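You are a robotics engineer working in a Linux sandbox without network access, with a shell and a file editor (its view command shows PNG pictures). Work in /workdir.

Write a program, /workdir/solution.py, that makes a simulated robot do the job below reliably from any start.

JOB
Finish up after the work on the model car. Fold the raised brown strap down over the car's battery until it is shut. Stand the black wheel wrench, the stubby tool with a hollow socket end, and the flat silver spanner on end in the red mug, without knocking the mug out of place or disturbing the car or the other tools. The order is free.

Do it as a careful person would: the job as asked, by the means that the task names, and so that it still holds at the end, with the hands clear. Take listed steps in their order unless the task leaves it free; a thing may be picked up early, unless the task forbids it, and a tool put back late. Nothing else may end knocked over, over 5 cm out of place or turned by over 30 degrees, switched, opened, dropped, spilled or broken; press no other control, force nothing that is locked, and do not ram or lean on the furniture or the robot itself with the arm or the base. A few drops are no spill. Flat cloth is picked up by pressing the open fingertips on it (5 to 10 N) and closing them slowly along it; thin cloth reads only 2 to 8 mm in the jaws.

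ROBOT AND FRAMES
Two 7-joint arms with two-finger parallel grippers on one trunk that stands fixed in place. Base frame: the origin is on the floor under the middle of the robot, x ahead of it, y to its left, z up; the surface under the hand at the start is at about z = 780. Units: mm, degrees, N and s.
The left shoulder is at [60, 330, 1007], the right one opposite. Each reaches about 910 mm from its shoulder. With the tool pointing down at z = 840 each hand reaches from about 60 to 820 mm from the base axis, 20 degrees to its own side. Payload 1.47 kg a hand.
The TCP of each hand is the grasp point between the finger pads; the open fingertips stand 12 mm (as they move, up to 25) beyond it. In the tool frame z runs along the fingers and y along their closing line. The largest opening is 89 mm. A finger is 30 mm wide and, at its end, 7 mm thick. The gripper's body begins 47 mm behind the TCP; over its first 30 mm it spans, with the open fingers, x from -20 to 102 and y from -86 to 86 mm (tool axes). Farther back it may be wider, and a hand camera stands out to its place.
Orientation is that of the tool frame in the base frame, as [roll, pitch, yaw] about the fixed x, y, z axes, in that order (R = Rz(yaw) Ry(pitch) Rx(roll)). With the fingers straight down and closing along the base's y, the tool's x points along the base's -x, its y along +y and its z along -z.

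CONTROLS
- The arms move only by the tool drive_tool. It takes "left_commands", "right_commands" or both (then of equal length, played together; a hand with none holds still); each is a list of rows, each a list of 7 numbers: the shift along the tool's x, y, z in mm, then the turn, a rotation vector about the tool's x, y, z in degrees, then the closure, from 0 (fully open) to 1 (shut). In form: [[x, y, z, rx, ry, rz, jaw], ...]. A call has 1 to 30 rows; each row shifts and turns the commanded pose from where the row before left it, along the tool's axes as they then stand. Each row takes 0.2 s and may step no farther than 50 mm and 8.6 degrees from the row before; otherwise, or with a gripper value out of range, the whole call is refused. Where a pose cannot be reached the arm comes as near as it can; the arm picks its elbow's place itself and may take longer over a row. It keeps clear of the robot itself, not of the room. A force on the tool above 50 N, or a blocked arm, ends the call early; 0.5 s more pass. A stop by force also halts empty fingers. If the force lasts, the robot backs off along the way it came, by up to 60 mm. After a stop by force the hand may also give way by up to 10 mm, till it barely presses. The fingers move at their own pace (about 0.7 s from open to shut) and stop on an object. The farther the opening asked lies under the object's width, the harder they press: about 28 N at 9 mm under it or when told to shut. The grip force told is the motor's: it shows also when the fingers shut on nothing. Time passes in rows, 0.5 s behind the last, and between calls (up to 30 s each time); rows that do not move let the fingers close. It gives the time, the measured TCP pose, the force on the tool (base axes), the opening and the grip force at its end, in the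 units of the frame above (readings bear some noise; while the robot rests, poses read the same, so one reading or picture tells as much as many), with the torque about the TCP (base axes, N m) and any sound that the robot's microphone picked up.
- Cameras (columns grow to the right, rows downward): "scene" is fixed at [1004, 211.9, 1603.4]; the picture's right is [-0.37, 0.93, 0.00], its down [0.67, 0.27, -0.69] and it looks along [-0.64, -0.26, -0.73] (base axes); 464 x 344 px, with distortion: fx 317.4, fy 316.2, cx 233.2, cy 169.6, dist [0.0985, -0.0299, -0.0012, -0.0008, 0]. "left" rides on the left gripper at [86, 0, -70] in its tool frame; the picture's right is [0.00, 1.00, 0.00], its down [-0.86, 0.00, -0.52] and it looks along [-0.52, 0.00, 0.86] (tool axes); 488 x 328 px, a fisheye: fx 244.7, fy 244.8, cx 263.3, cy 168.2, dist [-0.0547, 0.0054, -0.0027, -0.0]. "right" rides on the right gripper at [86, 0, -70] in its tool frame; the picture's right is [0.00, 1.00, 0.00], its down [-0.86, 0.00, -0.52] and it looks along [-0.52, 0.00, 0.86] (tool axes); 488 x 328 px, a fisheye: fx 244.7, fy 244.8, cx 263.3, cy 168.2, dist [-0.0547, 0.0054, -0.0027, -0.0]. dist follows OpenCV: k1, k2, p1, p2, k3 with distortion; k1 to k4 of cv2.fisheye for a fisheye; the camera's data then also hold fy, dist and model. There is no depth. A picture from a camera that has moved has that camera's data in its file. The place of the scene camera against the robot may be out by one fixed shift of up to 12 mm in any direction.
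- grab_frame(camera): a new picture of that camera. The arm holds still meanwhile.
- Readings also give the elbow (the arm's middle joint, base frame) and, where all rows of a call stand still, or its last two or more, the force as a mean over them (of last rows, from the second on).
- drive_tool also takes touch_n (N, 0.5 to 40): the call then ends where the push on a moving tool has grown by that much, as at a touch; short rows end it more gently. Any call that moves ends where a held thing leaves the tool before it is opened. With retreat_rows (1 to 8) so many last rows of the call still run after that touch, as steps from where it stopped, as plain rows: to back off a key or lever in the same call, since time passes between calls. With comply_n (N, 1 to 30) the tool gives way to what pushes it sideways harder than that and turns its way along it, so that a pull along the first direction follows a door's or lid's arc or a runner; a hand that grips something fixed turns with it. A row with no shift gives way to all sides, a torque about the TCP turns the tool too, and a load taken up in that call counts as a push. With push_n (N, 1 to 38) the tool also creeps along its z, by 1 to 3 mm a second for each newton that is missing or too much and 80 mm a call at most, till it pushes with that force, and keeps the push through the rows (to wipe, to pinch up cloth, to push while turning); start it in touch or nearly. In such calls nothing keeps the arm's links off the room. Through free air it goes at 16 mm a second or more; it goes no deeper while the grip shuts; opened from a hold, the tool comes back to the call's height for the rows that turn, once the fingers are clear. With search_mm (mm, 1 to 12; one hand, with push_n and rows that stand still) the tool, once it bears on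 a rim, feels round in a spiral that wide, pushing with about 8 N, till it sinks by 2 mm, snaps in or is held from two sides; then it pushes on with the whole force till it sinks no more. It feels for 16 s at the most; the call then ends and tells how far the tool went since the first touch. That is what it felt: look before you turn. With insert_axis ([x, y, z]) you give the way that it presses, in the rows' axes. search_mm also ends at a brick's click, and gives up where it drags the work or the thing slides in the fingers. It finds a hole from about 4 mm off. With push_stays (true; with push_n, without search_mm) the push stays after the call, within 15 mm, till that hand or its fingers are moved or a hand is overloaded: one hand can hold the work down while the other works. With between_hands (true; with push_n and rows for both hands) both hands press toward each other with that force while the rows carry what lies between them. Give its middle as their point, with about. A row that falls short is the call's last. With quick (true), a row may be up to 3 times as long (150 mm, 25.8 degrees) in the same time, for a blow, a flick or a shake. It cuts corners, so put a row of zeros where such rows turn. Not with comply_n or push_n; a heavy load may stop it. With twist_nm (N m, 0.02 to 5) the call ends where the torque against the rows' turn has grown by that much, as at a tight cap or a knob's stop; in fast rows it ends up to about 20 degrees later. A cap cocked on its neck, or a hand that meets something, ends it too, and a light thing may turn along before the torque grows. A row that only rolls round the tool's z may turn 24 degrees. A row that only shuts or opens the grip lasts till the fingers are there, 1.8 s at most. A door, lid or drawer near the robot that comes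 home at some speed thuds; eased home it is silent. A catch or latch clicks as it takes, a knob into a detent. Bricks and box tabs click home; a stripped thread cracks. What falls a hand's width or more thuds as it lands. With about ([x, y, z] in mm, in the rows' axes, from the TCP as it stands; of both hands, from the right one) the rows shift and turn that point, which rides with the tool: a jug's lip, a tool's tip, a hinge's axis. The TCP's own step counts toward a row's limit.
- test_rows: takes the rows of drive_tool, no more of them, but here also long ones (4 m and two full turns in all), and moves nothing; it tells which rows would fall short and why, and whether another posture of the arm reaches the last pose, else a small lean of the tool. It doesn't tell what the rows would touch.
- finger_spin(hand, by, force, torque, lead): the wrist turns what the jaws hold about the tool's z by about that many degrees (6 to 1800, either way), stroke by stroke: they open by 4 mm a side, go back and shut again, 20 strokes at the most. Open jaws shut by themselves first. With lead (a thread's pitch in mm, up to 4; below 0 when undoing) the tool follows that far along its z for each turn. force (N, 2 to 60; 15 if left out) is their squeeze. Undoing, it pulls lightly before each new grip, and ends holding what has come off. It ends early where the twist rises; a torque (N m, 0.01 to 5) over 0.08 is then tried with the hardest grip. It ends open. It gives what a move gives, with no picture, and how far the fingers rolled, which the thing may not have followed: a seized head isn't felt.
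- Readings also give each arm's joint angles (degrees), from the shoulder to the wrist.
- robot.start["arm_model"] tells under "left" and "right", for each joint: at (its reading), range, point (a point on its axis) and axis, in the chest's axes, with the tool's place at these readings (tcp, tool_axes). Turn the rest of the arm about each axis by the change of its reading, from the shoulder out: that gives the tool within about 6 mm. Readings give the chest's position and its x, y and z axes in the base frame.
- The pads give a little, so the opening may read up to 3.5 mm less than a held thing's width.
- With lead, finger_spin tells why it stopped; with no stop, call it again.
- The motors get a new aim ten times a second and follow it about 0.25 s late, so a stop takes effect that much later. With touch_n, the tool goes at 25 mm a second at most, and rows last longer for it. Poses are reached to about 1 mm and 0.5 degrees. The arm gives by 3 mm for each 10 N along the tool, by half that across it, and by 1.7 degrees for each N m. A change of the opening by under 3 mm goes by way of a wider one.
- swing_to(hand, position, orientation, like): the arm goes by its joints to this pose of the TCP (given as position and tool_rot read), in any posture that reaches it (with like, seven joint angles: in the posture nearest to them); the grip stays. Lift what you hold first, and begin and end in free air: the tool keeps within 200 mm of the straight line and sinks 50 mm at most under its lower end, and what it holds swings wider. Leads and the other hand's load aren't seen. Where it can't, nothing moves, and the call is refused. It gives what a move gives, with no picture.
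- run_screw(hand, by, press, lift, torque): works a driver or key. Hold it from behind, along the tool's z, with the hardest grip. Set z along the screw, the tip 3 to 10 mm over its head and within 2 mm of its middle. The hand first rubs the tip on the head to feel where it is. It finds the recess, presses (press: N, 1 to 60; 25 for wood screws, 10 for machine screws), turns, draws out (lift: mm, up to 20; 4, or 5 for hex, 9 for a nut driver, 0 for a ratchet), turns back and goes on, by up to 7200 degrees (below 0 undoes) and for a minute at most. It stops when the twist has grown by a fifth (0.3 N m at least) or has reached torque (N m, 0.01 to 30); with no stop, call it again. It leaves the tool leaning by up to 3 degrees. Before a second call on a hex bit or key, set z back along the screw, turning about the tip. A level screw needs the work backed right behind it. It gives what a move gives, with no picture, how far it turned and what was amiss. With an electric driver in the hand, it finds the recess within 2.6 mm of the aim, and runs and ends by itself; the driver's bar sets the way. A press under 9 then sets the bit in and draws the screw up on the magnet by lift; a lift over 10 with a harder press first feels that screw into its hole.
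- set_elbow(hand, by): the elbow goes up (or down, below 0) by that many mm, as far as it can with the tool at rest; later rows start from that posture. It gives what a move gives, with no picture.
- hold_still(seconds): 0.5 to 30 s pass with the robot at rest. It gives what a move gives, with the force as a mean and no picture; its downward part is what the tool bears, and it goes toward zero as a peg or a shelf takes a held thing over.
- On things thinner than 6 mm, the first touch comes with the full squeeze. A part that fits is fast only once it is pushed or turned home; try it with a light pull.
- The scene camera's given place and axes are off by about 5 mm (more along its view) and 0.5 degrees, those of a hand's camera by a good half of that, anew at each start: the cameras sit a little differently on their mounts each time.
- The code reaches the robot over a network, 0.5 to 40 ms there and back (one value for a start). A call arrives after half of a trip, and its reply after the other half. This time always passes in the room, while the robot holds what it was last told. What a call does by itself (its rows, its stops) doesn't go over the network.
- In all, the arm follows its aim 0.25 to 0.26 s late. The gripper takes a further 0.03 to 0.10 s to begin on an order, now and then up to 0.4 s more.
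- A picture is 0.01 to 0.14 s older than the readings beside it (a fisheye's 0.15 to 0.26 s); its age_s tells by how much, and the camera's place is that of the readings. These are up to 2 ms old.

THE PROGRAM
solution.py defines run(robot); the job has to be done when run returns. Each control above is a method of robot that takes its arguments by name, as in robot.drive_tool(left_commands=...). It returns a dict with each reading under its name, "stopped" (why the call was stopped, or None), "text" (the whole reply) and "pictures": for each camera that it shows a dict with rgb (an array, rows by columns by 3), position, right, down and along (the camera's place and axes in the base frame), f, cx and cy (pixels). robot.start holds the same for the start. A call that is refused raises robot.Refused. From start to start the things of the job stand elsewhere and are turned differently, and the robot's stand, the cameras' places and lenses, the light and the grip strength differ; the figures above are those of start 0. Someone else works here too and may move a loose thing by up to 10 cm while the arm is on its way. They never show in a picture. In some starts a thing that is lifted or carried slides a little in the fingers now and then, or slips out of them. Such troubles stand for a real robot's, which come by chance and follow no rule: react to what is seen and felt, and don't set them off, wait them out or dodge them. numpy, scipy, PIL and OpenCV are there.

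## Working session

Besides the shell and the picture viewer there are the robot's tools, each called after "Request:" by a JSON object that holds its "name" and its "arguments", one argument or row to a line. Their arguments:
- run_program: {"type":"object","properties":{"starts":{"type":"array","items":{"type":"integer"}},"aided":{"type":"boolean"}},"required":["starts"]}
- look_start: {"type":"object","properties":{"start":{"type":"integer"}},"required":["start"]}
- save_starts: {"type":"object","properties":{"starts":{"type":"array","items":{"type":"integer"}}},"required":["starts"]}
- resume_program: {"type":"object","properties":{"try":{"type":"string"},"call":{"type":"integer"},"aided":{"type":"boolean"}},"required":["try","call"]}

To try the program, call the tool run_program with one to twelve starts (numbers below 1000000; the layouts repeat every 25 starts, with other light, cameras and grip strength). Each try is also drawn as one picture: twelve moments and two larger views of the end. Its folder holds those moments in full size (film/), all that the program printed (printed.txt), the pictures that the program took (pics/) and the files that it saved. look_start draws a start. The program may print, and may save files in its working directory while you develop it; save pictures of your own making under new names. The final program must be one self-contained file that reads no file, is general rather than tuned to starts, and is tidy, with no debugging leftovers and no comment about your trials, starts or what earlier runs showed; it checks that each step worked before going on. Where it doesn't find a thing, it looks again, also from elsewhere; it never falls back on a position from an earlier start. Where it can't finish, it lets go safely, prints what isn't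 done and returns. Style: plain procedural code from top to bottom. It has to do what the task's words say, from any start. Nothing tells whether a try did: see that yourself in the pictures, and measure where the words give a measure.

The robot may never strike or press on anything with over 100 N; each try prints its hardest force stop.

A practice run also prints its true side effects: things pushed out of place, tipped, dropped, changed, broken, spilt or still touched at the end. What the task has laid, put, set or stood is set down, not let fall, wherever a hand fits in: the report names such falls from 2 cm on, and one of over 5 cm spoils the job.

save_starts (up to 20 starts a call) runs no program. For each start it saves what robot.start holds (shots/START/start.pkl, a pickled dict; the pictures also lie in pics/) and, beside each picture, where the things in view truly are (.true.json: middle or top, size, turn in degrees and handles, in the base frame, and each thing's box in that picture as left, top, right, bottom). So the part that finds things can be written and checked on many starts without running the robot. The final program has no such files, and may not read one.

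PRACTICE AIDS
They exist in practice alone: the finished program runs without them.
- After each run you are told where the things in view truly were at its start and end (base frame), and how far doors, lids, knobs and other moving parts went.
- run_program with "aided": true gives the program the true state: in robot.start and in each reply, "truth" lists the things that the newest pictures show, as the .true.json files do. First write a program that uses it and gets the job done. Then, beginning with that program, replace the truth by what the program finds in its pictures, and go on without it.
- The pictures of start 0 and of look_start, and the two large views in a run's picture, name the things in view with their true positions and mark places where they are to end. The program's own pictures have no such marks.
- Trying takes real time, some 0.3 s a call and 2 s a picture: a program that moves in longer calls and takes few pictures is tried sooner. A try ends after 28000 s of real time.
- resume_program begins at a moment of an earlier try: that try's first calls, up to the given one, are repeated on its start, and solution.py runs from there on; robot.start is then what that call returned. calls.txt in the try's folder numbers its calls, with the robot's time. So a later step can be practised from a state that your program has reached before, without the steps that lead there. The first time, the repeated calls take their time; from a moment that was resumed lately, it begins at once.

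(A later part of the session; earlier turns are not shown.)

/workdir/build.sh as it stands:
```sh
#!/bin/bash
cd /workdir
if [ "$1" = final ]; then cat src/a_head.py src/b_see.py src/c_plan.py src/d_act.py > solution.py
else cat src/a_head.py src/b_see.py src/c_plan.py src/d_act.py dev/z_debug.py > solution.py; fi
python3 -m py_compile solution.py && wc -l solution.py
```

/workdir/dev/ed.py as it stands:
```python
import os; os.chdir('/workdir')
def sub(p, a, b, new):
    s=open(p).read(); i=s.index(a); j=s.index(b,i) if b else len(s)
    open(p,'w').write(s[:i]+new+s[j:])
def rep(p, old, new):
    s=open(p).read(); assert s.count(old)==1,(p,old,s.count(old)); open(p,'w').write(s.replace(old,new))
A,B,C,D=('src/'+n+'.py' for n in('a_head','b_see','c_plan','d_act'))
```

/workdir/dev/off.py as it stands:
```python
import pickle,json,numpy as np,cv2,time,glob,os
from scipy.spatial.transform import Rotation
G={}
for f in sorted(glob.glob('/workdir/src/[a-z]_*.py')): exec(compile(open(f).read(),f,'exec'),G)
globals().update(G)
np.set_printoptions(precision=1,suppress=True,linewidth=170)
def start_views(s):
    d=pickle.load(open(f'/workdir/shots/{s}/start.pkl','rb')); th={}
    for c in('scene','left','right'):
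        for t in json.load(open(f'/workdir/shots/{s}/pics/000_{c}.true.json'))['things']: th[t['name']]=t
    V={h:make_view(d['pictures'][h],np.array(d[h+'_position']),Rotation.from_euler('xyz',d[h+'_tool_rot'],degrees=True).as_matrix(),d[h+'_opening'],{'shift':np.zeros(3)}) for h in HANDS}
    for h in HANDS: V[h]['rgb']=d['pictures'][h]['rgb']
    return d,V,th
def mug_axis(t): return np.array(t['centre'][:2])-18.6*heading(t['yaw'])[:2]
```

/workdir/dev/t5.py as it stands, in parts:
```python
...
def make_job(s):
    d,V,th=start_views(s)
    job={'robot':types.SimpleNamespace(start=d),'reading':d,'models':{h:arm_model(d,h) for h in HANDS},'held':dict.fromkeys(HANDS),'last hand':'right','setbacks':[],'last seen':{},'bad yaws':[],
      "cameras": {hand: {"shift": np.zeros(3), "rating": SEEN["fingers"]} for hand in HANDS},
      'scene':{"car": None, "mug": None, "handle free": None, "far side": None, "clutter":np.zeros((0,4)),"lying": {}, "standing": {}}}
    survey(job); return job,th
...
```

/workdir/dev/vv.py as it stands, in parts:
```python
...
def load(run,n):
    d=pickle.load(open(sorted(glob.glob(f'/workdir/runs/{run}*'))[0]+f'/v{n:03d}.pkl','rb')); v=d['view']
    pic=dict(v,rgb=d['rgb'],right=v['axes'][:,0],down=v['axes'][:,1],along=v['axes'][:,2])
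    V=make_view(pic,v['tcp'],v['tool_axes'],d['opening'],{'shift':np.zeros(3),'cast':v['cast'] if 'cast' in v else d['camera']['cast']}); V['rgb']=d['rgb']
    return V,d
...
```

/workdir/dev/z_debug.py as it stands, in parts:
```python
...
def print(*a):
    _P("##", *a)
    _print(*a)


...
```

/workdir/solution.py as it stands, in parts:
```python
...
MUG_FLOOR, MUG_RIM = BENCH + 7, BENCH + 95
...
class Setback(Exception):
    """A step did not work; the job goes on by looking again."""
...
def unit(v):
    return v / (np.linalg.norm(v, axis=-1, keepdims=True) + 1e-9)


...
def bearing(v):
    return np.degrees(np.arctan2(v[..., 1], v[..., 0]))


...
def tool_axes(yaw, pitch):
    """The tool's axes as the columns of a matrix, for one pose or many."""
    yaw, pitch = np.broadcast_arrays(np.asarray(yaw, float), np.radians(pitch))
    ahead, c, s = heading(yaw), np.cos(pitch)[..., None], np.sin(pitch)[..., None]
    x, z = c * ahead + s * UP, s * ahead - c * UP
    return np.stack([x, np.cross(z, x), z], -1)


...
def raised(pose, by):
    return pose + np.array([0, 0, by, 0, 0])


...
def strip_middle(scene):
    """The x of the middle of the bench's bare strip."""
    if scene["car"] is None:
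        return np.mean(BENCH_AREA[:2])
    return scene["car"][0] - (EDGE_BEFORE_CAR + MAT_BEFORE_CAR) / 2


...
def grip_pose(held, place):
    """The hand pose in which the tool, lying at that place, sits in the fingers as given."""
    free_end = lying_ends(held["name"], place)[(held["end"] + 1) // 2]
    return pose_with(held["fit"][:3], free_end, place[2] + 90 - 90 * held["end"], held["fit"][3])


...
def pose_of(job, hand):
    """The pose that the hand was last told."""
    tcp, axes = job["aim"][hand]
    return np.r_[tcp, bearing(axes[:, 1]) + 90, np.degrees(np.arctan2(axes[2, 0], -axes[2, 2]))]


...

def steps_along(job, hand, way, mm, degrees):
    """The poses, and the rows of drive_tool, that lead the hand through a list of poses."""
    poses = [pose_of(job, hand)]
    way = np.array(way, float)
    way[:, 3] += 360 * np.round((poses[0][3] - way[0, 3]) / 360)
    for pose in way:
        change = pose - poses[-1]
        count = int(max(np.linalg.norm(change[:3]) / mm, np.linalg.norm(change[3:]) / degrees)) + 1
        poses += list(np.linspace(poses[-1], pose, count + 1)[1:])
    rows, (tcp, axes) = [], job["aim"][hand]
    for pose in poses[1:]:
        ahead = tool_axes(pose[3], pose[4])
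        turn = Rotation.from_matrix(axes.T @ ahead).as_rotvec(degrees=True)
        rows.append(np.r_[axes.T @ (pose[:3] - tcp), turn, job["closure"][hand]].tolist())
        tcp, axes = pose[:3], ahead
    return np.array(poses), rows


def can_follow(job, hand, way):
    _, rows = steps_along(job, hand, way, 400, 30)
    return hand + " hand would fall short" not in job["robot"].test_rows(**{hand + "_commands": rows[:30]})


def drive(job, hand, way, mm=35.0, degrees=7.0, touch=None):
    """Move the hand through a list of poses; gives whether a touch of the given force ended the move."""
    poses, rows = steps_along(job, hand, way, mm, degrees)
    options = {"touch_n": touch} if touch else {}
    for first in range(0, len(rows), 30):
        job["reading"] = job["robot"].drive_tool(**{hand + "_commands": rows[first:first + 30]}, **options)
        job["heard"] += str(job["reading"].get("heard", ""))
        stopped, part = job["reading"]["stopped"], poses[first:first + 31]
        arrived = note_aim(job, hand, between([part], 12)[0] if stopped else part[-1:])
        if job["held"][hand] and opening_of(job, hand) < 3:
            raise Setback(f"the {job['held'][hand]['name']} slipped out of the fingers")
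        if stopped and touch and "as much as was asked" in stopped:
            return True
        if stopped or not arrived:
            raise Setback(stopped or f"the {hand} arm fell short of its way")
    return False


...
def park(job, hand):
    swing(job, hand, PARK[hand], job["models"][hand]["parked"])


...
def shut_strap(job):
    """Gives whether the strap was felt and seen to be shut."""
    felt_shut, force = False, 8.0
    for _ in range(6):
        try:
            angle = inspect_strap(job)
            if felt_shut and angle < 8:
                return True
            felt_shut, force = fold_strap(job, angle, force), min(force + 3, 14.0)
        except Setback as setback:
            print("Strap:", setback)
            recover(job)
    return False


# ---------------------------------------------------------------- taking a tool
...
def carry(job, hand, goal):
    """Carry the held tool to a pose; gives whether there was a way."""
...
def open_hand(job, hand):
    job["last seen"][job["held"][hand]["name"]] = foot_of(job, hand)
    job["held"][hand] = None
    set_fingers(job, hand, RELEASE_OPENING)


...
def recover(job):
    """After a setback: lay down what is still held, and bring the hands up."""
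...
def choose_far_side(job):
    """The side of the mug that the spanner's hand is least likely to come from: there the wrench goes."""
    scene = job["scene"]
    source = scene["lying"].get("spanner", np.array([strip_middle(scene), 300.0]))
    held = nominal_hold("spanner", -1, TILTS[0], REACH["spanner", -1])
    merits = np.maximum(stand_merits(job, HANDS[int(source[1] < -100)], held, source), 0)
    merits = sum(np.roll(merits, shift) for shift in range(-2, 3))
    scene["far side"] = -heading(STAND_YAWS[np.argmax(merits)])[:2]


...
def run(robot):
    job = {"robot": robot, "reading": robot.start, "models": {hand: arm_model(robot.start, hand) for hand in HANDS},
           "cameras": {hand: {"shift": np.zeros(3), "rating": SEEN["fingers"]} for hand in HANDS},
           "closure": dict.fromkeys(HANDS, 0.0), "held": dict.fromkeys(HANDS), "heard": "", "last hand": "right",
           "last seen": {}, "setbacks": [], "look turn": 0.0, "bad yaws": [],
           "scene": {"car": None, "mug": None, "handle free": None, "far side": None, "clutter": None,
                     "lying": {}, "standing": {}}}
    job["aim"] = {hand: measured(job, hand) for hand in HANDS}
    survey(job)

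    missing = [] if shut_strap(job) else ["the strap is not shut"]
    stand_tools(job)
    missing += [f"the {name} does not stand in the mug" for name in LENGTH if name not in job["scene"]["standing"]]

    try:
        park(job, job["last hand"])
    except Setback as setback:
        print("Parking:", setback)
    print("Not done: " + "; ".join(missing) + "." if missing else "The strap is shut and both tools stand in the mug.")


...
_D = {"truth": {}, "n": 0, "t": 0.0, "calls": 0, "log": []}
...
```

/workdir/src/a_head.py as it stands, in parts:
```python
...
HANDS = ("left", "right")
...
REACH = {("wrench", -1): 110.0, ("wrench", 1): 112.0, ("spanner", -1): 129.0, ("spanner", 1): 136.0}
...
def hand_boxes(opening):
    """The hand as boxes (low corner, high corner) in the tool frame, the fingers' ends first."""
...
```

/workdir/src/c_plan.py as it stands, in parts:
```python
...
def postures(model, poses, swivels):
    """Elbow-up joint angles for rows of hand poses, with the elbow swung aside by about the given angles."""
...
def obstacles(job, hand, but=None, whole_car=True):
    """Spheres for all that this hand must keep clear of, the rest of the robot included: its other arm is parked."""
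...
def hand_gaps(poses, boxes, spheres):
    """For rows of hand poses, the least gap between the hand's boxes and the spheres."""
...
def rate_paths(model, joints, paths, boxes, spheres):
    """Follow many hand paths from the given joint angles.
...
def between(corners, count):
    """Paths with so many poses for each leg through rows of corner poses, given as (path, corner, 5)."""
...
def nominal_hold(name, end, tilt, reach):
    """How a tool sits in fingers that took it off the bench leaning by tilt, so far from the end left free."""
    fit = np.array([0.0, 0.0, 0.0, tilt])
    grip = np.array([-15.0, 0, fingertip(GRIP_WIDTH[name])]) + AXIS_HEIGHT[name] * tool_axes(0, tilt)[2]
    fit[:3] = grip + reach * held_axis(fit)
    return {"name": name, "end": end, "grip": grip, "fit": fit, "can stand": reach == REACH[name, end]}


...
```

Request:
{"name": "run_program", "arguments": {
  "starts": [112,121,123,107,105,102,100,104],
  "aided": true
}}

```text
start 112: the program ran to its end; ended at 284 s after 128 calls; force stops 0; side effects: none; picture: runs/014_start112/film.png
truly, at the start (base frame, mm): wheel wrench middle [441.0, -235.0, 793.0], turned -136.0 degrees; mug middle [280.0, -179.0, 827.0], turned -70.0 degrees; car stand middle [792.0, -16.0, 818.0], turned -90.0 degrees; spanner middle [426.0, 207.0, 784.0], turned -79.0 degrees; left battery strap middle [753.0, -108.0, 953.0], turned to 60.0 degrees (shut 0.0, open 100.0); marker pen middle [340.0, 180.0, 789.0], turned -90.0 degrees; front left wheel nut middle [650.0, 154.0, 880.0], turned -90.0 degrees; front left wheel middle [672.0, 154.0, 880.0], turned -90.0 degrees; front left tyre warmer middle [672.0, 154.0, 879.0], turned -90.0 degrees; front left steering knuckle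 middle [682.0, 154.0, 882.0], turned to 0.0 degrees (shut -18.0, open 18.0); rear left body pad middle [700.0, -234.0, 955.0], turned to -0.0 degrees (shut -12.0, open 12.0); motor fan rotor middle [729.0, 50.0, 876.0], turned to 0.0 degrees (shut 0.0, open 360.0); front left body pad middle [740.0, 237.0, 922.0], turned to -0.0 degrees (shut -12.0, open 12.0); black battery plug middle [739.0, -4.0, 888.0], turned -90.0 degrees
truly, at the end (base frame, mm): wheel wrench middle [261.0, -172.0, 850.0], turned 144.0 degrees; mug middle [280.0, -179.0, 827.0], turned -70.0 degrees; car stand middle [792.0, -16.0, 818.0], turned -90.0 degrees; spanner middle [296.0, -139.0, 872.0], turned 50.0 degrees; left battery strap middle [754.0, -65.0, 881.0], turned to -0.0 degrees (shut 0.0, open 100.0)
truly, parts that move: left battery strap turns from 0 (shut) to 100 (open) degrees: 60 at the start, -0 to 60 on the way, -0 at the end; front left steering knuckle turns from -18 (shut) to 18 (open) degrees: 0 at the start, 0 to 0 on the way, 0 at the end; rear left body pad turns from -12 (shut) to 12 (open) degrees: -0 at the start, -0 to -0 on the way, -0 at the end; motor fan rotor turns from 0 (shut) to 360 (open) degrees: 0 at the start, 0 to 0 on the way, -0 at the end; front left body pad turns from -12 (shut) to 12 (open) degrees: -0 at the start, -0 to -0 on the way, -0 at the end; rear right body pad turns from -12 (shut) to 12 (open) degrees: -0 at the start, -0 to -0 on the way, -0 at the end; right battery strap turns from 0 (shut) to 100 (open) degrees: -0 at the start, -0 to -0 on the way, -0 at the end; front left wheel hub turns from 0 (shut) to 360 (open) degrees: -0 at the start, -0 to -0 on the way, -0 at the end
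Wrench: the wrench has moved
The strap is shut and both tools stand in the mug.

start 121: the program ran to its end; ended at 197 s after 101 calls; force stops 0; side effects: none; picture: runs/014_start121/film.png
truly, at the start (base frame, mm): wheel wrench middle [430.0, -324.0, 793.0], turned 116.0 degrees; mug middle [464.0, -64.0, 827.0], turned 55.0 degrees; car stand middle [842.0, 84.0, 818.0], turned -90.0 degrees; spanner middle [512.0, 438.0, 784.0], turned -127.0 degrees; left battery strap middle [804.0, -8.0, 953.0], turned to 60.0 degrees (shut 0.0, open 100.0); marker pen middle [390.0, 280.0, 789.0], turned -90.0 degrees
truly, at the end (base frame, mm): wheel wrench middle [462.0, -95.0, 850.0], turned -105.0 degrees; mug middle [464.0, -65.0, 827.0], turned 55.0 degrees; car stand middle [842.0, 84.0, 818.0], turned -90.0 degrees; spanner middle [431.0, -56.0, 873.0], turned 130.0 degrees; left battery strap middle [804.0, 35.0, 881.0], turned to -0.0 degrees (shut 0.0, open 100.0)
truly, parts that move: left battery strap turns from 0 (shut) to 100 (open) degrees: 60 at the start, -0 to 60 on the way, -0 at the end; rear left body pad turns from -12 (shut) to 12 (open) degrees: -0 at the start, -0 to -0 on the way, -0 at the end; motor fan rotor turns from 0 (shut) to 360 (open) degrees: 0 at the start, 0 to 0 on the way, -0 at the end; right battery strap turns from 0 (shut) to 100 (open) degrees: -0 at the start, -0 to -0 on the way, -0 at the end; front left wheel hub turns from 0 (shut) to 360 (open) degrees: -0 at the start, -0 to -0 on the way, -0 at the end; front left steering knuckle turns from -18 (shut) to 18 (open) degrees: 0 at the start, 0 to 0 on the way, 0 at the end; rear left wheel hub turns from 0 (shut) to 360 (open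) degrees: 0 at the start, 0 to 0 on the way, 0 at the end; front left body pad turns from -12 (shut) to 12 (open) degrees: -0 at the start, -0 to -0 on the way, -0 at the end
The strap is shut and both tools stand in the mug.

start 123: the program ran to its end; ended at 215 s after 103 calls; force stops 0; side effects: none; picture: runs/014_start123/film.png
truly, at the start (base frame, mm): wheel wrench middle [221.0, -130.0, 793.0], turned 26.0 degrees; mug middle [267.0, 86.0, 827.0], turned 59.0 degrees; car stand middle [742.0, 84.0, 818.0], turned -90.0 degrees; spanner middle [451.0, 296.0, 784.0], turned 80.0 degrees; left battery strap middle [704.0, -8.0, 953.0], turned to 60.0 degrees (shut 0.0, open 100.0); marker pen middle [290.0, 280.0, 789.0], turned -90.0 degrees; rear left body pad middle [650.0, -134.0, 955.0], turned to -0.0 degrees (shut -12.0, open 12.0); front left wheel nut middle [600.0, 254.0, 880.0], turned -90.0 degrees; rear left wheel nut middle [600.0, -76.0, 880.0], turned -90.0 degrees; front left wheel middle [622.0, 254.0, 880.0], turned -90.0 degrees; front left tyre warmer middle [622.0, 254.0, 879.0], turned -90.0 degrees; front left steering knuckle middle [632.0, 254.0, 882.0], turned to 0.0 degrees (shut -18.0, open 18.0); rear left wheel middle [622.0, -76.0, 880.0], turned -90.0 degrees; rear left tyre warmer middle [621.0, -76.0, 879.0], turned -90.0 degrees; front left body pad middle [690.0, 337.0, 922.0], turned to -0.0 degrees (shut -12.0, open 12.0); motor fan rotor middle [679.0, 150.0, 876.0], turned to 0.0 degrees (shut 0.0, open 360.0)
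truly, at the end (base frame, mm): wheel wrench middle [249.0, 89.0, 850.0], turned 68.0 degrees; mug middle [267.0, 86.0, 827.0], turned 59.0 degrees; car stand middle [742.0, 84.0, 818.0], turned -90.0 degrees; spanner middle [276.0, 47.0, 869.0], turned -49.0 degrees; left battery strap middle [704.0, 35.0, 881.0], turned to -0.0 degrees (shut 0.0, open 100.0)
truly, parts that move: left battery strap turns from 0 (shut) to 100 (open) degrees: 60 at the start, -0 to 60 on the way, -0 at the end; rear left body pad turns from -12 (shut) to 12 (open) degrees: -0 at the start, -0 to -0 on the way, -0 at the end; front left steering knuckle turns from -18 (shut) to 18 (open) degrees: 0 at the start, 0 to 0 on the way, 0 at the end; front left body pad turns from -12 (shut) to 12 (open) degrees: -0 at the start, -0 to -0 on the way, -0 at the end; motor fan rotor turns from 0 (shut) to 360 (open) degrees: 0 at the start, 0 to 0 on the way, -0 at the end; rear right body pad turns from -12 (shut) to 12 (open) degrees: -0 at the start, -0 to -0 on the way, -0 at the end; right battery strap turns from 0 (shut) to 100 (open) degrees: -0 at the start, -0 to -0 on the way, -0 at the end; middle body pad turns from -4 (shut) to 44 (open) degrees: -0 at the start, -0 to -0 on the way, -0 at the end
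The strap is shut and both tools stand in the mug.

start 107: the program ran to its end; ended at 312 s after 149 calls; force stops 0; side effects: none; picture: runs/014_start107/film.png
truly, at the start (base frame, mm): wheel wrench middle [270.0, -265.0, 793.0], turned -167.0 degrees; mug middle [305.0, 27.0, 827.0], turned -70.0 degrees; car stand middle [792.0, 84.0, 818.0], turned -90.0 degrees; spanner middle [476.0, 128.0, 784.0], turned 115.0 degrees; left battery strap middle [754.0, -8.0, 953.0], turned to 60.0 degrees (shut 0.0, open 100.0); marker pen middle [340.0, 280.0, 789.0], turned -90.0 degrees; front left wheel nut middle [650.0, 254.0, 880.0], turned -90.0 degrees; rear left body pad middle [700.0, -134.0, 955.0], turned to -0.0 degrees (shut -12.0, open 12.0); front left wheel middle [672.0, 254.0, 880.0], turned -90.0 degrees; front left tyre warmer middle [672.0, 254.0, 879.0], turned -90.0 degrees; front left steering knuckle middle [682.0, 254.0, 882.0], turned to 0.0 degrees (shut -18.0, open 18.0); rear left wheel middle [672.0, -76.0, 880.0], turned -90.0 degrees; rear left tyre warmer middle [671.0, -76.0, 879.0], turned -90.0 degrees
truly, at the end (base frame, mm): wheel wrench middle [280.0, 35.0, 850.0], turned 115.0 degrees; mug middle [304.0, 27.0, 827.0], turned -70.0 degrees; car stand middle [792.0, 84.0, 818.0], turned -90.0 degrees; spanner middle [329.0, 40.0, 872.0], turned -179.0 degrees; left battery strap middle [754.0, 35.0, 881.0], turned to -0.0 degrees (shut 0.0, open 100.0)
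truly, parts that move: left battery strap turns from 0 (shut) to 100 (open) degrees: 60 at the start, -0 to 60 on the way, -0 at the end; rear left body pad turns from -12 (shut) to 12 (open) degrees: -0 at the start, -0 to -0 on the way, -0 at the end; front left steering knuckle turns from -18 (shut) to 18 (open) degrees: 0 at the start, 0 to 0 on the way, 0 at the end; rear right body pad turns from -12 (shut) to 12 (open) degrees: -0 at the start, -0 to -0 on the way, -0 at the end; right battery strap turns from 0 (shut) to 100 (open) degrees: -0 at the start, -0 to -0 on the way, -0 at the end; motor fan rotor turns from 0 (shut) to 360 (open) degrees: 0 at the start, 0 to 0 on the way, 0 at the end; rear left wheel hub turns from 0 (shut) to 360 (open) degrees: 0 at the start, 0 to 0 on the way, 0 at the end; front left body pad turns from -12 (shut) to 12 (open) degrees: -0 at the start, -0 to -0 on the way, -0 at the end
Looking from elsewhere: the left arm cannot swing to where it should
Wrench: there is no way to stand the wrench in the mug as it is held
Spanner: the spanner has moved
The strap is shut and both tools stand in the mug.

start 105: the program ran to its end; ended at 265 s after 129 calls; force stops 0; side effects: none; picture: runs/014_start105/film.png
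truly, at the start (base frame, mm): wheel wrench middle [328.0, -95.0, 793.0], turned 90.0 degrees; mug middle [384.0, 41.0, 827.0], turned -1.0 degrees; car stand middle [792.0, -16.0, 818.0], turned -90.0 degrees; spanner middle [376.0, 344.0, 784.0], turned -61.0 degrees; left battery strap middle [753.0, -108.0, 953.0], turned to 60.0 degrees (shut 0.0, open 100.0); marker pen middle [340.0, 180.0, 789.0], turned -90.0 degrees; rear left body pad middle [700.0, -234.0, 955.0], turned to -0.0 degrees (shut -12.0, open 12.0); rear left wheel middle [672.0, -176.0, 880.0], turned -90.0 degrees; rear left tyre warmer middle [671.0, -176.0, 879.0], turned -90.0 degrees
truly, at the end (base frame, mm): wheel wrench middle [356.0, 26.0, 850.0], turned 150.0 degrees; mug middle [384.0, 41.0, 827.0], turned -1.0 degrees; car stand middle [792.0, -16.0, 818.0], turned -90.0 degrees; spanner middle [390.0, 58.0, 868.0], turned -142.0 degrees; left battery strap middle [754.0, -65.0, 881.0], turned to -0.0 degrees (shut 0.0, open 100.0)
truly, parts that move: left battery strap turns from 0 (shut) to 100 (open) degrees: 60 at the start, -0 to 60 on the way, -0 at the end; rear left body pad turns from -12 (shut) to 12 (open) degrees: -0 at the start, -0 to -0 on the way, -0 at the end; rear right body pad turns from -12 (shut) to 12 (open) degrees: -0 at the start, -0 to -0 on the way, -0 at the end; right battery strap turns from 0 (shut) to 100 (open) degrees: -0 at the start, -0 to -0 on the way, -0 at the end; rear left wheel hub turns from 0 (shut) to 360 (open) degrees: 0 at the start, 0 to 0 on the way, 0 at the end; motor fan rotor turns from 0 (shut) to 360 (open) degrees: 0 at the start, 0 to 0 on the way, -0 at the end; front left steering knuckle turns from -18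 (shut) to 18 (open) degrees: 0 at the start, 0 to 0 on the way, 0 at the end; front left wheel hub turns from 0 (shut) to 360 (open) degrees: -0 at the start, -0 to -0 on the way, -0 at the end
Spanner: the spanner slipped out of the fingers
The strap is shut and both tools stand in the mug.

start 102: the program ran to its end; ended at 242 s after 121 calls; force stops 0; side effects: none; picture: runs/014_start102/film.png
truly, at the start (base frame, mm): wheel wrench middle [250.0, -278.0, 793.0], turned -40.0 degrees; mug middle [344.0, -26.0, 827.0], turned 77.0 degrees; car stand middle [742.0, 34.0, 818.0], turned -90.0 degrees; spanner middle [407.0, 224.0, 784.0], turned -133.0 degrees; left battery strap middle [703.0, -58.0, 953.0], turned to 60.0 degrees (shut 0.0, open 100.0); front left wheel nut middle [600.0, 204.0, 880.0], turned -90.0 degrees; front left wheel middle [622.0, 204.0, 880.0], turned -90.0 degrees; front left tyre warmer middle [622.0, 204.0, 879.0], turned -90.0 degrees; front left steering knuckle middle [632.0, 204.0, 882.0], turned to 0.0 degrees (shut -18.0, open 18.0); marker pen middle [290.0, 230.0, 789.0], turned -90.0 degrees; rear left body pad middle [650.0, -184.0, 955.0], turned to -0.0 degrees (shut -12.0, open 12.0); motor fan rotor middle [679.0, 100.0, 876.0], turned to 0.0 degrees (shut 0.0, open 360.0); black battery plug middle [689.0, 46.0, 888.0], turned -90.0 degrees; rear left wheel middle [622.0, -126.0, 880.0], turned -90.0 degrees; black battery lead middle [736.0, 69.0, 923.0]; front left body pad middle [690.0, 287.0, 922.0], turned to -0.0 degrees (shut -12.0, open 12.0)
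truly, at the end (base frame, mm): wheel wrench middle [323.0, -52.0, 850.0], turned 103.0 degrees; mug middle [344.0, -26.0, 827.0], turned 77.0 degrees; car stand middle [742.0, 34.0, 818.0], turned -90.0 degrees; spanner middle [361.0, -21.0, 869.0], turned -137.0 degrees; left battery strap middle [704.0, -15.0, 881.0], turned to -0.0 degrees (shut 0.0, open 100.0)
truly, parts that move: left battery strap turns from 0 (shut) to 100 (open) degrees: 60 at the start, -0 to 60 on the way, -0 at the end; front left steering knuckle turns from -18 (shut) to 18 (open) degrees: 0 at the start, 0 to 0 on the way, 0 at the end; rear left body pad turns from -12 (shut) to 12 (open) degrees: -0 at the start, -0 to -0 on the way, -0 at the end; motor fan rotor turns from 0 (shut) to 360 (open) degrees: 0 at the start, 0 to 0 on the way, -0 at the end; front left body pad turns from -12 (shut) to 12 (open) degrees: -0 at the start, -0 to -0 on the way, -0 at the end; rear right body pad turns from -12 (shut) to 12 (open) degrees: -0 at the start, -0 to -0 on the way, -0 at the end; right battery strap turns from 0 (shut) to 100 (open) degrees: -0 at the start, -0 to -0 on the way, -0 at the end; middle body pad turns from -4 (shut) to 44 (open) degrees: -0 at the start, -0 to -0 on the way, -0 at the end
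Spanner: the spanner does not sit in the fingers as it should
The strap is shut and both tools stand in the mug.

start 100: the program ran to its end; ended at 211 s after 102 calls; force stops 0; side effects: none; picture: runs/014_start100/film.png
truly, at the start (base frame, mm): wheel wrench middle [413.0, -136.0, 793.0], turned 171.0 degrees; mug middle [231.0, 15.0, 827.0], turned 82.0 degrees; car stand middle [742.0, 34.0, 818.0], turned -90.0 degrees; spanner middle [428.0, 19.0, 784.0], turned -107.0 degrees; left battery strap middle [703.0, -58.0, 953.0], turned to 60.0 degrees (shut 0.0, open 100.0); rear left body pad middle [650.0, -184.0, 955.0], turned to -0.0 degrees (shut -12.0, open 12.0); front left wheel middle [622.0, 204.0, 880.0], turned -90.0 degrees; marker pen middle [290.0, 230.0, 789.0], turned -90.0 degrees; front left tyre warmer middle [622.0, 204.0, 879.0], turned -90.0 degrees; front left steering knuckle middle [632.0, 204.0, 882.0], turned to 0.0 degrees (shut -18.0, open 18.0); rear left wheel middle [622.0, -126.0, 880.0], turned -90.0 degrees; rear left tyre warmer middle [621.0, -126.0, 879.0], turned -90.0 degrees; front left body pad middle [690.0, 287.0, 922.0], turned to -0.0 degrees (shut -12.0, open 12.0)
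truly, at the end (base frame, mm): wheel wrench middle [213.0, -1.0, 850.0], turned 85.0 degrees; mug middle [231.0, 15.0, 827.0], turned 82.0 degrees; car stand middle [742.0, 34.0, 818.0], turned -90.0 degrees; spanner middle [261.0, -12.0, 873.0], turned -22.0 degrees; left battery strap middle [704.0, -15.0, 881.0], turned to -0.0 degrees (shut 0.0, open 100.0)
truly, parts that move: left battery strap turns from 0 (shut) to 100 (open) degrees: 60 at the start, -0 to 60 on the way, -0 at the end; rear left body pad turns from -12 (shut) to 12 (open) degrees: -0 at the start, -0 to -0 on the way, -0 at the end; front left steering knuckle turns from -18 (shut) to 18 (open) degrees: 0 at the start, 0 to 0 on the way, 0 at the end; front left body pad turns from -12 (shut) to 12 (open) degrees: -0 at the start, -0 to -0 on the way, -0 at the end; rear right body pad turns from -12 (shut) to 12 (open) degrees: -0 at the start, -0 to -0 on the way, -0 at the end; right battery strap turns from 0 (shut) to 100 (open) degrees: -0 at the start, -0 to -0 on the way, -0 at the end; motor fan rotor turns from 0 (shut) to 360 (open) degrees: 0 at the start, 0 to 0 on the way, -0 at the end; middle body pad turns from -4 (shut) to 44 (open) degrees: -0 at the start, -0 to -0 on the way, -0 at the end
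The strap is shut and both tools stand in the mug.

start 104: the program ran to its end; ended at 223 s after 105 calls; force stops 0; side effects: none; picture: runs/014_start104/film.png
truly, at the start (base frame, mm): wheel wrench middle [385.0, -281.0, 793.0], turned -90.0 degrees; mug middle [324.0, -102.0, 827.0], turned -59.0 degrees; car stand middle [792.0, 84.0, 818.0], turned -90.0 degrees; spanner middle [453.0, 336.0, 784.0], turned 114.0 degrees; left battery strap middle [754.0, -8.0, 953.0], turned to 60.0 degrees (shut 0.0, open 100.0); rear left body pad middle [700.0, -134.0, 955.0], turned to -0.0 degrees (shut -12.0, open 12.0); marker pen middle [340.0, 280.0, 789.0], turned -90.0 degrees
truly, at the end (base frame, mm): wheel wrench middle [299.0, -93.0, 850.0], turned -33.0 degrees; mug middle [324.0, -102.0, 827.0], turned -59.0 degrees; car stand middle [792.0, 84.0, 818.0], turned -90.0 degrees; spanner middle [344.0, -72.0, 873.0], turned 35.0 degrees; left battery strap middle [754.0, 35.0, 881.0], turned to -0.0 degrees (shut 0.0, open 100.0)
truly, parts that move: left battery strap turns from 0 (shut) to 100 (open) degrees: 60 at the start, -0 to 60 on the way, -0 at the end; rear left body pad turns from -12 (shut) to 12 (open) degrees: -0 at the start, -0 to -0 on the way, -0 at the end; right battery strap turns from 0 (shut) to 100 (open) degrees: -0 at the start, -0 to -0 on the way, -0 at the end; motor fan rotor turns from 0 (shut) to 360 (open) degrees: 0 at the start, 0 to 0 on the way, 0 at the end; rear left wheel hub turns from 0 (shut) to 360 (open) degrees: 0 at the start, 0 to 0 on the way, 0 at the end; front left wheel hub turns from 0 (shut) to 360 (open) degrees: -0 at the start, -0 to -0 on the way, -0 at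 the end; rear right body pad turns from -12 (shut) to 12 (open) degrees: -0 at the start, -0 to -0 on the way, -0 at the end; front left steering knuckle turns from -18 (shut) to 18 (open) degrees: 0 at the start, 0 to 0 on the way, 0 at the end
The strap is shut and both tools stand in the mug.
```

```bash
cd /workdir; ./L 014_start102 | grep -B8 -A1 "does not sit" | cut -c1-160; echo; ./L 014_start107 | grep -B14 -A6 "there is no way" | cut -c1-160; echo; ./L 014_start112 | grep "swing\|##\|grip" | sed -n 7,24p | cut -c1-120; grep -h "standing" runs/014*/log.txt | awk '{for(i=1;i<=NF;i++) if($i ~ /^r=/) r=$i; print $5=="standing"?$6:$5, r}' | tr '\n' ' '
```

```text
[ 63   116s]   grip right end -1 fit [ 79.    0.  113.3  45. ] open 33.0 merit 6.2 stand True 2.0s
[ 66   122s] drive right -> [374.  194.2 878.2  47.   45. ]  F [0.4, 0.5, -0.4] op 33.1
[ 67   122s]   v19 find spanner [409.5 227.5 225.8 780. ] r=0.52 err [2.5 3.5] -1.2 1.3s
[ 68   126s] drive right -> [375.3 192.3 840.2  45.8  45. ]  F [0.0, 0.5, 0.9] op 33.1
[ 69   126s]   v20 find spanner [408.5 228.  225.7 780. ] r=0.57 err [ 10.5 -45. ] -0.3 1.8s
[ 70   129s] drive right -> [374.3 192.9 814.2  45.7  45. ]  F [-0.1, 0.1, 0.6] op 33.1
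[ 71   132s] drive right -> [374.3 192.9 808.4  45.7  45. ] told [374.3 192.9 798.2 405.7  45. ] TOUCH F [-0.1, -0.5, 0.4] op 33.1
[ 72   133s] drive right -> [374.3 192.9 809.1  45.7  45. ]  F [-0.2, -0.3, 0.2] op 33.4
[ 74   135s] ## Spanner: the spanner does not sit in the fingers as it should
[ 76   136s] drive right -> [374.3 192.9 839.1  45.7  45. ]  F [-0.1, 1.1, 0.6] op 32.9

[ 26    74s] swing right -> [ 311.8 -254.5 1068.6  193.1   21. ] q [  58.9  -29.6  -32.9  121.3   -8.9  104.4 -161.4]
[ 27    74s]   v7 find wrench [ 269.5 -264.5  193.2  780. ] r=0.69 err [-0.5  0.5] 0.1 0.8s
[ 27    74s]   v7 mug [297.8  48. ] r=0.60 err [-0.9  3.5] 0.2s
[ 27    74s]   grip right end 1 fit [94.2  0.  52.9 21. ] open 46.0 merit 4.1 stand True 1.5s
[ 30    80s] drive right -> [ 312.3 -254.5  878.6  193.1   21. ]  F [-0.6, -0.4, 0.4] op 46.4
[ 31    80s]   v8 find wrench [ 271.5 -264.   193.2  780. ] r=0.59 err [1.5 1. ] 0.1 0.6s
[ 32    83s] drive right -> [ 314.3 -254.   840.6  193.1   21. ]  F [-0.2, -0.3, 0.8] op 46.4
[ 33    83s]   v9 find wrench [ 271.5 -264.5  193.2  780. ] r=0.56 err [1.5 0.5] 0.1 0.6s
[ 34    85s] drive right -> [ 314.3 -254.5  814.6  193.1   21. ]  F [-0.2, 0.8, 0.1] op 46.0
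[ 35    88s] drive right -> [ 314.3 -254.5  807.3  193.1   21. ] told [ 314.3 -254.5  798.6  193.1   21. ] TOUCH F [0.2, -0.3, 0.8] op 46.4
[ 36    89s] drive right -> [ 314.3 -254.5  809.1  193.1   21. ]  F [0.3, 0.0, -0.1] op 46.4
[ 38    90s]   v10 held wrench d=[-4.4 -0.9  1.6  0.8] reach 109 r=0.44 err(tool) [-6.  -0.2 -1. ] tilt 1 true(tool) [37.4 -0.7 32. ] 0.3s
[ 39    92s] drive right -> [ 314.3 -254.5  829.1  193.1   21. ]  F [0.4, 0.3, -1.3] op 26.1
[ 40    93s] drive right -> [ 314.3 -254.5  929.1  193.1   21. ]  F [-0.1, -0.1, -1.3] op 26.1
[ 40    93s] ## Wrench: there is no way to stand the wrench in the mug as it is held
[ 43   106s] drive right -> [ 396.8 -230.2  908.6  238.1   21. ]  F [0.5, -0.6, -1.0] op 26.1
[ 44   107s] drive right -> [ 396.8 -230.2  853.6  238.2   21. ]  F [0.2, 0.2, -1.4] op 26.1
[ 45   112s] drive right -> [ 396.8 -230.2  809.5  238.2   21. ] told [ 396.8 -230.2  780.   238.2   21. ] TOUCH F [0.8, 1.0, 0.1] op 26.1
[ 48   115s] drive right -> [ 396.8 -230.2  839.5  238.2   21. ]  F [-0.5, 0.9, 0.1] op 39.8
[ 49   117s] drive right -> [ 396.8 -230.2 1075.   238.2   21. ]  F [0.4, -0.1, -0.2] op 39.8
[ 50   118s] swing right -> [ 355.3 -292.5 1083.6  244.    12. ] q [  4.9 -29.    7.4 124.   -6.   92.1 127.1]

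[ 19    46s] swing right -> [ 563.1   -9.8 1116.2  179.8  -32. ] q [  38.2    3.5    0.4   98.9  -24.1   54.  -130.9]
[ 21    48s] swing right -> [ 597.7  -89.9 1102.7  179.8   -8. ] q [  27.3   17.4   -2.2   74.4   -2.7   81.  -154.3]
[ 22    48s]   grip right end 1 fit [73.4  0.  94.9 45. ] open 46.0 merit 5.2 stand True 2.2s
[ 23    58s] swing right -> [ 480.4 -198.2 1068.2  223.9   45. ] q [ 51.8  38.3 -44.6  60.6  -0.7 128.  140.9]
[ 24    58s]   grip right end 1 fit [73.4  0.  94.9 45. ] open 46.0 merit 6.0 stand True 1.2s
[ 30    65s] ## Wrench: the wrench has moved
[ 33    69s]   grip left end 1 fit [73.4  0.  94.9 45. ] open 46.0 merit 5.4 stand True 1.1s
[ 34    73s] swing right -> [ 360. -660. 1180.  190.    0.] q [-36.   -2.  -11.3  83.8  -0.4  98.3 122.4]
[ 35    78s] swing left -> [ 417.3 -170.6 1068.2  235.9   45. ] q [ 29.4  20.9  12.8  84.9  42.2  73.2 -95.2]
[ 36    78s]   grip left end 1 fit [73.4  0.  94.9 45. ] open 46.0 merit 6.2 stand True 1.3s
[ 68   134s] swing left -> [ 247.2 -149.5 1083.6  -26.    12. ] q [ 68.6   0.    3.7 100.3  -9.   71.6  48.3]
[ 71   140s] swing left -> [ 158.3 -106.3 1051.   154.   -10. ] q [  75.4  -11.     5.3  116.4   -7.5   69.  -123.1]
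[ 73   145s] swing left -> [ 329.7  -47.3 1051.    64.   -10. ] q [ 45.5  -6.5   4.4 111.5  10.1  71.3 110.8]
[ 74   145s]   grip right end -1 fit [ 79.    0.  113.3  45. ] open 33.0 merit 5.6 stand True 3.1s
[ 75   154s] swing left -> [ 360.  660. 1180.  170.    0.] q [-28.1  -2.2 -19.1  84.   -0.5  98.  122.6]
[ 76   159s] swing right -> [ 437.1  155.7 1068.2  100.2   45. ] q [ 29.6   9.4  13.  101.9  46.1  52.1 -82. ]
[ 78   160s]   grip right end -1 fit [ 79.    0.  113.3  45. ] open 33.0 merit 6.4 stand True 2.6s
[109   220s] swing right -> [ 244.7 -150.8 1083.6  -26.    12. ] q [ 41.  -46.9   8.8 136.9  -5.1  86.1  73.8]
wrench r=0.39 wrench r=0.36 spanner r=0.29 wrench r=0.42 wrench r=0.36 spanner r=0.37 wrench r=0.38 wrench r=0.41 spanner r=0.34 wrench r=0.42 wrench r=0.36 wrench r=0.36 spanner r=0.39 wrench r=0.42 wrench r=0.44 spanner r=0.37 wrench r=0.49 wrench r=0.56 spanner r=0.24 wrench r=0.42 spanner r=0.24 wrench r=0.51 spanner r=0.30 wrench r=0.47 wrench r=0.46 spanner r=0.33 wrench r=0.38 wrench r=0.37 spanner r=0.34 
```

```bash
cd /workdir/dev; python3 - <<'E'
from ed import *
sub(D,'def steps_along','def can_follow','''def steps_along(job, hand, way, mm, degrees):
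    """The poses, and the rows of drive_tool, that lead the hand through a list of poses."""
    (tcp, axes), now = job["aim"][hand], pose_of(job, hand)
    askew = Rotation.from_matrix(axes.T @ tool_axes(now[3], now[4])).as_rotvec(degrees=True)
    righting = int(np.linalg.norm(askew) / 5 + 0.9)
    poses, rows = [now], []
    for _ in range(righting):
        poses.append(now)
        rows.append(np.r_[0, 0, 0, askew / righting, job["closure"][hand]].tolist())
        axes = axes @ Rotation.from_rotvec(askew / righting, degrees=True).as_matrix()
    way = np.array(way, float)
    way[:, 3] += 360 * np.round((now[3] - way[0, 3]) / 360)
    for corner in way:
        change = corner - poses[-1]
        count = int(max(np.linalg.norm(change[:3]) / mm, np.linalg.norm(change[3:]) / degrees)) + 1
        for pose in np.linspace(poses[-1], corner, count + 1)[1:]:
            ahead = tool_axes(pose[3], pose[4])
            turn = Rotation.from_matrix(axes.T @ ahead).as_rotvec(degrees=True)
            poses.append(pose)
            rows.append(np.r_[axes.T @ (pose[:3] - tcp), turn, job["closure"][hand]].tolist())
            tcp, axes = pose[:3], ahead
    return np.array(poses), rows


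''')
rep(D,'''        job["reading"] = job["robot"].drive_tool(**{hand + "_commands": rows[first:first + 30]}, **options)
''','''        try:
            job["reading"] = job["robot"].drive_tool(**{hand + "_commands": rows[first:first + 30]}, **options)
        except job["robot"].Refused as refusal:
            raise Setback(f"a move of the {hand} arm was refused: {refusal}") from None
''')
rep(D,'''scene["lying"].get("spanner", np.array([strip_middle(scene), 300.0]))''','''scene["lying"].get("spanner", scene["mug"])''')
rep(D,'''    try:
        park(job, job["last hand"])
''','''    recover(job)
    try:
        park(job, job["last hand"])
''')
E
cd ..; ./build.sh; cat >> solution.py <<'E'


_lower = lower_into_mug


def lower_into_mug(job, hand, yaw):
    held, scene = job["held"][hand], job["scene"]
    if held["name"] == "spanner" and not _D.get("rim"):
        _D["rim"] = True
        w = scene["standing"]["wrench"].mean(0)[:2]
        for flip in (90, -90, 60, -60, 120, -120):
            place = np.r_[scene["mug"] - 10 * unit(w), bearing(w) + flip, MUG_RIM]
            if carry(job, hand, raised(grip_pose(held, place), 70)):
                drive(job, hand, [raised(grip_pose(held, place), -5)], mm=2.0, touch=2.0)
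                open_hand(job, hand)
                raise Setback("TEST laid across the rim")
    return _lower(job, hand, yaw)
E
```

```text
1805 solution.py
```

Request:
{"name": "run_program", "arguments": {
  "starts": [104,121],
  "aided": true
}}

```text
start 104: the program ran to its end; ended at 241 s after 98 calls; force stops 0; side effects: none; picture: runs/015_start104/film.png
truly, at the start (base frame, mm): wheel wrench middle [385.0, -281.0, 793.0], turned -90.0 degrees; mug middle [324.0, -102.0, 827.0], turned -59.0 degrees; car stand middle [792.0, 84.0, 818.0], turned -90.0 degrees; spanner middle [453.0, 336.0, 784.0], turned 114.0 degrees; left battery strap middle [754.0, -8.0, 953.0], turned to 60.0 degrees (shut 0.0, open 100.0); rear left body pad middle [700.0, -134.0, 955.0], turned to -0.0 degrees (shut -12.0, open 12.0); marker pen middle [340.0, 280.0, 789.0], turned -90.0 degrees
truly, at the end (base frame, mm): wheel wrench middle [298.0, -94.0, 850.0], turned -70.0 degrees; mug middle [324.0, -102.0, 827.0], turned -59.0 degrees; car stand middle [792.0, 84.0, 818.0], turned -90.0 degrees; spanner middle [321.0, -84.0, 877.0], turned 107.0 degrees; left battery strap middle [754.0, 35.0, 881.0], turned to -0.0 degrees (shut 0.0, open 100.0)
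truly, parts that move: left battery strap turns from 0 (shut) to 100 (open) degrees: 60 at the start, -0 to 60 on the way, -0 at the end; rear left body pad turns from -12 (shut) to 12 (open) degrees: -0 at the start, -0 to -0 on the way, -0 at the end; right battery strap turns from 0 (shut) to 100 (open) degrees: -0 at the start, -0 to -0 on the way, -0 at the end; motor fan rotor turns from 0 (shut) to 360 (open) degrees: 0 at the start, 0 to 0 on the way, 0 at the end; rear left wheel hub turns from 0 (shut) to 360 (open) degrees: 0 at the start, 0 to 0 on the way, 0 at the end; front left steering knuckle turns from -18 (shut) to 18 (open) degrees: 0 at the start, 0 to 0 on the way, 0 at the end; front left wheel hub turns from 0 (shut) to 360 (open) degrees: -0 at the start, -0 to -0 on the way, -0 at the end; rear right body pad turns from -12 (shut) to 12 (open) degrees: -0 at the start, -0 to -0 on the way, -0 at the end
Spanner: TEST laid across the rim
Spanner: no way to grip the spanner is free
Spanner: no way to grip the spanner is free
Spanner: no way to grip the spanner is free
Spanner: no way to grip the spanner is free
Spanner: no way to grip the spanner is free
Spanner: no way to grip the spanner is free
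Spanner: no way to grip the spanner is free
Spanner: no way to grip the spanner is free
Spanner: no way to grip the spanner is free
Spanner: no way to grip the spanner is free
Spanner: no way to grip the spanner is free
Spanner: no way to grip the spanner is free
Spanner: no way to grip the spanner is free
Spanner: no way to grip the spanner is free
Not done: the spanner does not stand in the mug.

start 121: the program ran to its end; ended at 239 s after 106 calls; force stops 0; side effects: none; picture: runs/015_start121/film.png
truly, at the start (base frame, mm): wheel wrench middle [430.0, -324.0, 793.0], turned 116.0 degrees; mug middle [464.0, -64.0, 827.0], turned 55.0 degrees; car stand middle [842.0, 84.0, 818.0], turned -90.0 degrees; spanner middle [512.0, 438.0, 784.0], turned -127.0 degrees; left battery strap middle [804.0, -8.0, 953.0], turned to 60.0 degrees (shut 0.0, open 100.0); marker pen middle [390.0, 280.0, 789.0], turned -90.0 degrees
truly, at the end (base frame, mm): wheel wrench middle [462.0, -95.0, 850.0], turned -61.0 degrees; mug middle [464.0, -64.0, 827.0], turned 55.0 degrees; car stand middle [842.0, 84.0, 818.0], turned -90.0 degrees; spanner middle [447.0, -75.0, 877.0], turned -152.0 degrees; left battery strap middle [804.0, 35.0, 881.0], turned to -0.0 degrees (shut 0.0, open 100.0)
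truly, parts that move: left battery strap turns from 0 (shut) to 100 (open) degrees: 60 at the start, -0 to 60 on the way, -0 at the end; rear left body pad turns from -12 (shut) to 12 (open) degrees: -0 at the start, -0 to -0 on the way, -0 at the end; motor fan rotor turns from 0 (shut) to 360 (open) degrees: 0 at the start, 0 to 0 on the way, -0 at the end; right battery strap turns from 0 (shut) to 100 (open) degrees: -0 at the start, -0 to -0 on the way, -0 at the end; front left wheel hub turns from 0 (shut) to 360 (open) degrees: -0 at the start, -0 to -0 on the way, -0 at the end; front left steering knuckle turns from -18 (shut) to 18 (open) degrees: 0 at the start, 0 to 0 on the way, 0 at the end; rear left wheel hub turns from 0 (shut) to 360 (open) degrees: 0 at the start, 0 to 0 on the way, 0 at the end; front left body pad turns from -12 (shut) to 12 (open) degrees: -0 at the start, -0 to -0 on the way, -0 at the end
Wrench: the wrench has moved
Spanner: TEST laid across the rim
Spanner: no way to grip the spanner is free
Spanner: no way to grip the spanner is free
Spanner: no way to grip the spanner is free
Spanner: no way to grip the spanner is free
Spanner: no way to grip the spanner is free
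Spanner: no way to grip the spanner is free
Spanner: no way to grip the spanner is free
Spanner: no way to grip the spanner is free
Spanner: no way to grip the spanner is free
Spanner: no way to grip the spanner is free
Spanner: no way to grip the spanner is free
Spanner: no way to grip the spanner is free
Spanner: no way to grip the spanner is free
Spanner: no way to grip the spanner is free
Not done: the spanner does not stand in the mug.
```

```bash
cd /workdir/dev; ../L 015_start104 | grep -A12 "TEST" | cut -c1-150; cat > t30.py <<'E'
from t5 import *
from vv import load
job,th=make_job(4); V,d=load('015_start104',int(sys.argv[1])); sc=job['scene']=d['scene']
sc['clutter']=np.zeros((0,4)); print(sc['lying'],sc['standing'],sc['mug'])
t=d['truth']['spanner']; place=sc['lying']['spanner']=np.array([*t['centre'][:2],t['yaw'],MUG_RIM])
for hand in HANDS:
  for end in (1,-1):
    for tilt in (45.,21.):
        held=nominal_hold('spanner',end,tilt,REACH['spanner',end]); pose=grip_pose(held,place)
        sp=obstacles(job,hand,but='spanner'); sp=sp[(sp[:, 2] > MUG_RIM) | (np.linalg.norm(sp[:, :2] - place[:2], axis=1) > 130)]
        paths=between([[raised(pose,260),raised(pose,60),pose]],3); q=postures(job['models'][hand],paths[:,0],np.zeros(1))
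        print(hand,end,tilt,pose,rate_paths(job['models'][hand],q,paths,hand_boxes(33),sp),[hand_gaps(pose[None],hand_boxes(33)[k:k+1],sp)[0].round() for k in range(9)])
E
ls ../runs/015_start104/ | grep pkl | tail -1
```

```text
[ 88   190s] ## Spanner: TEST laid across the rim
[ 90   191s] drive left -> [309.1 -38.6 932.5 -72.5  45. ]  F [-0.1, -0.4, -0.5] op 40.3
[ 91   193s] drive left -> [ 309.1  -38.6 1075.   -72.5   45. ]  F [0.5, 0.3, 0.3] op 40.3
[ 92   195s] swing left -> [ 339.2 -140.3 1083.6  -71.    12. ] q [ 51.9   3.9   6.7  96.5   2.4  67.9 -13.3]
[ 94   196s]   v23 find spanner [311.3 -46.3 106.8 780. ] r=0.45 err [-9.7 37.7] -0.2 1.7s
[ 94   196s]   grip right end -1 fit [ 79.    0.  113.3  45. ] open 33.0 merit 5.5 stand True 2.9s
[ 95   204s] swing left -> [ 360.  660. 1180.  170.    0.] q [-30.6  -2.2 -16.6  84.1  -0.5  98.  123.1]
[ 96   208s] swing right -> [ 297.1    0.7 1068.2  -73.2   45. ] q [ 78.9  13.5  -9.3  88.7 -25.7 113.7 139.7]
[ 97   208s]   v24 find spanner [ 340.8 -133.3  286.5  780. ] r=0.41 err [ 19.8 -49.3] 179.5 1.2s
[ 97   208s]   v24 mug [317.  -87.5] r=0.43 err [ 2.6 -1.4] 0.2s
[ 97   208s] ## Spanner: no way to grip the spanner is free
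[ 97   208s] ## Spanner: no way to grip the spanner is free
[ 97   208s] ## Spanner: no way to grip the spanner is free
v024.pkl
```

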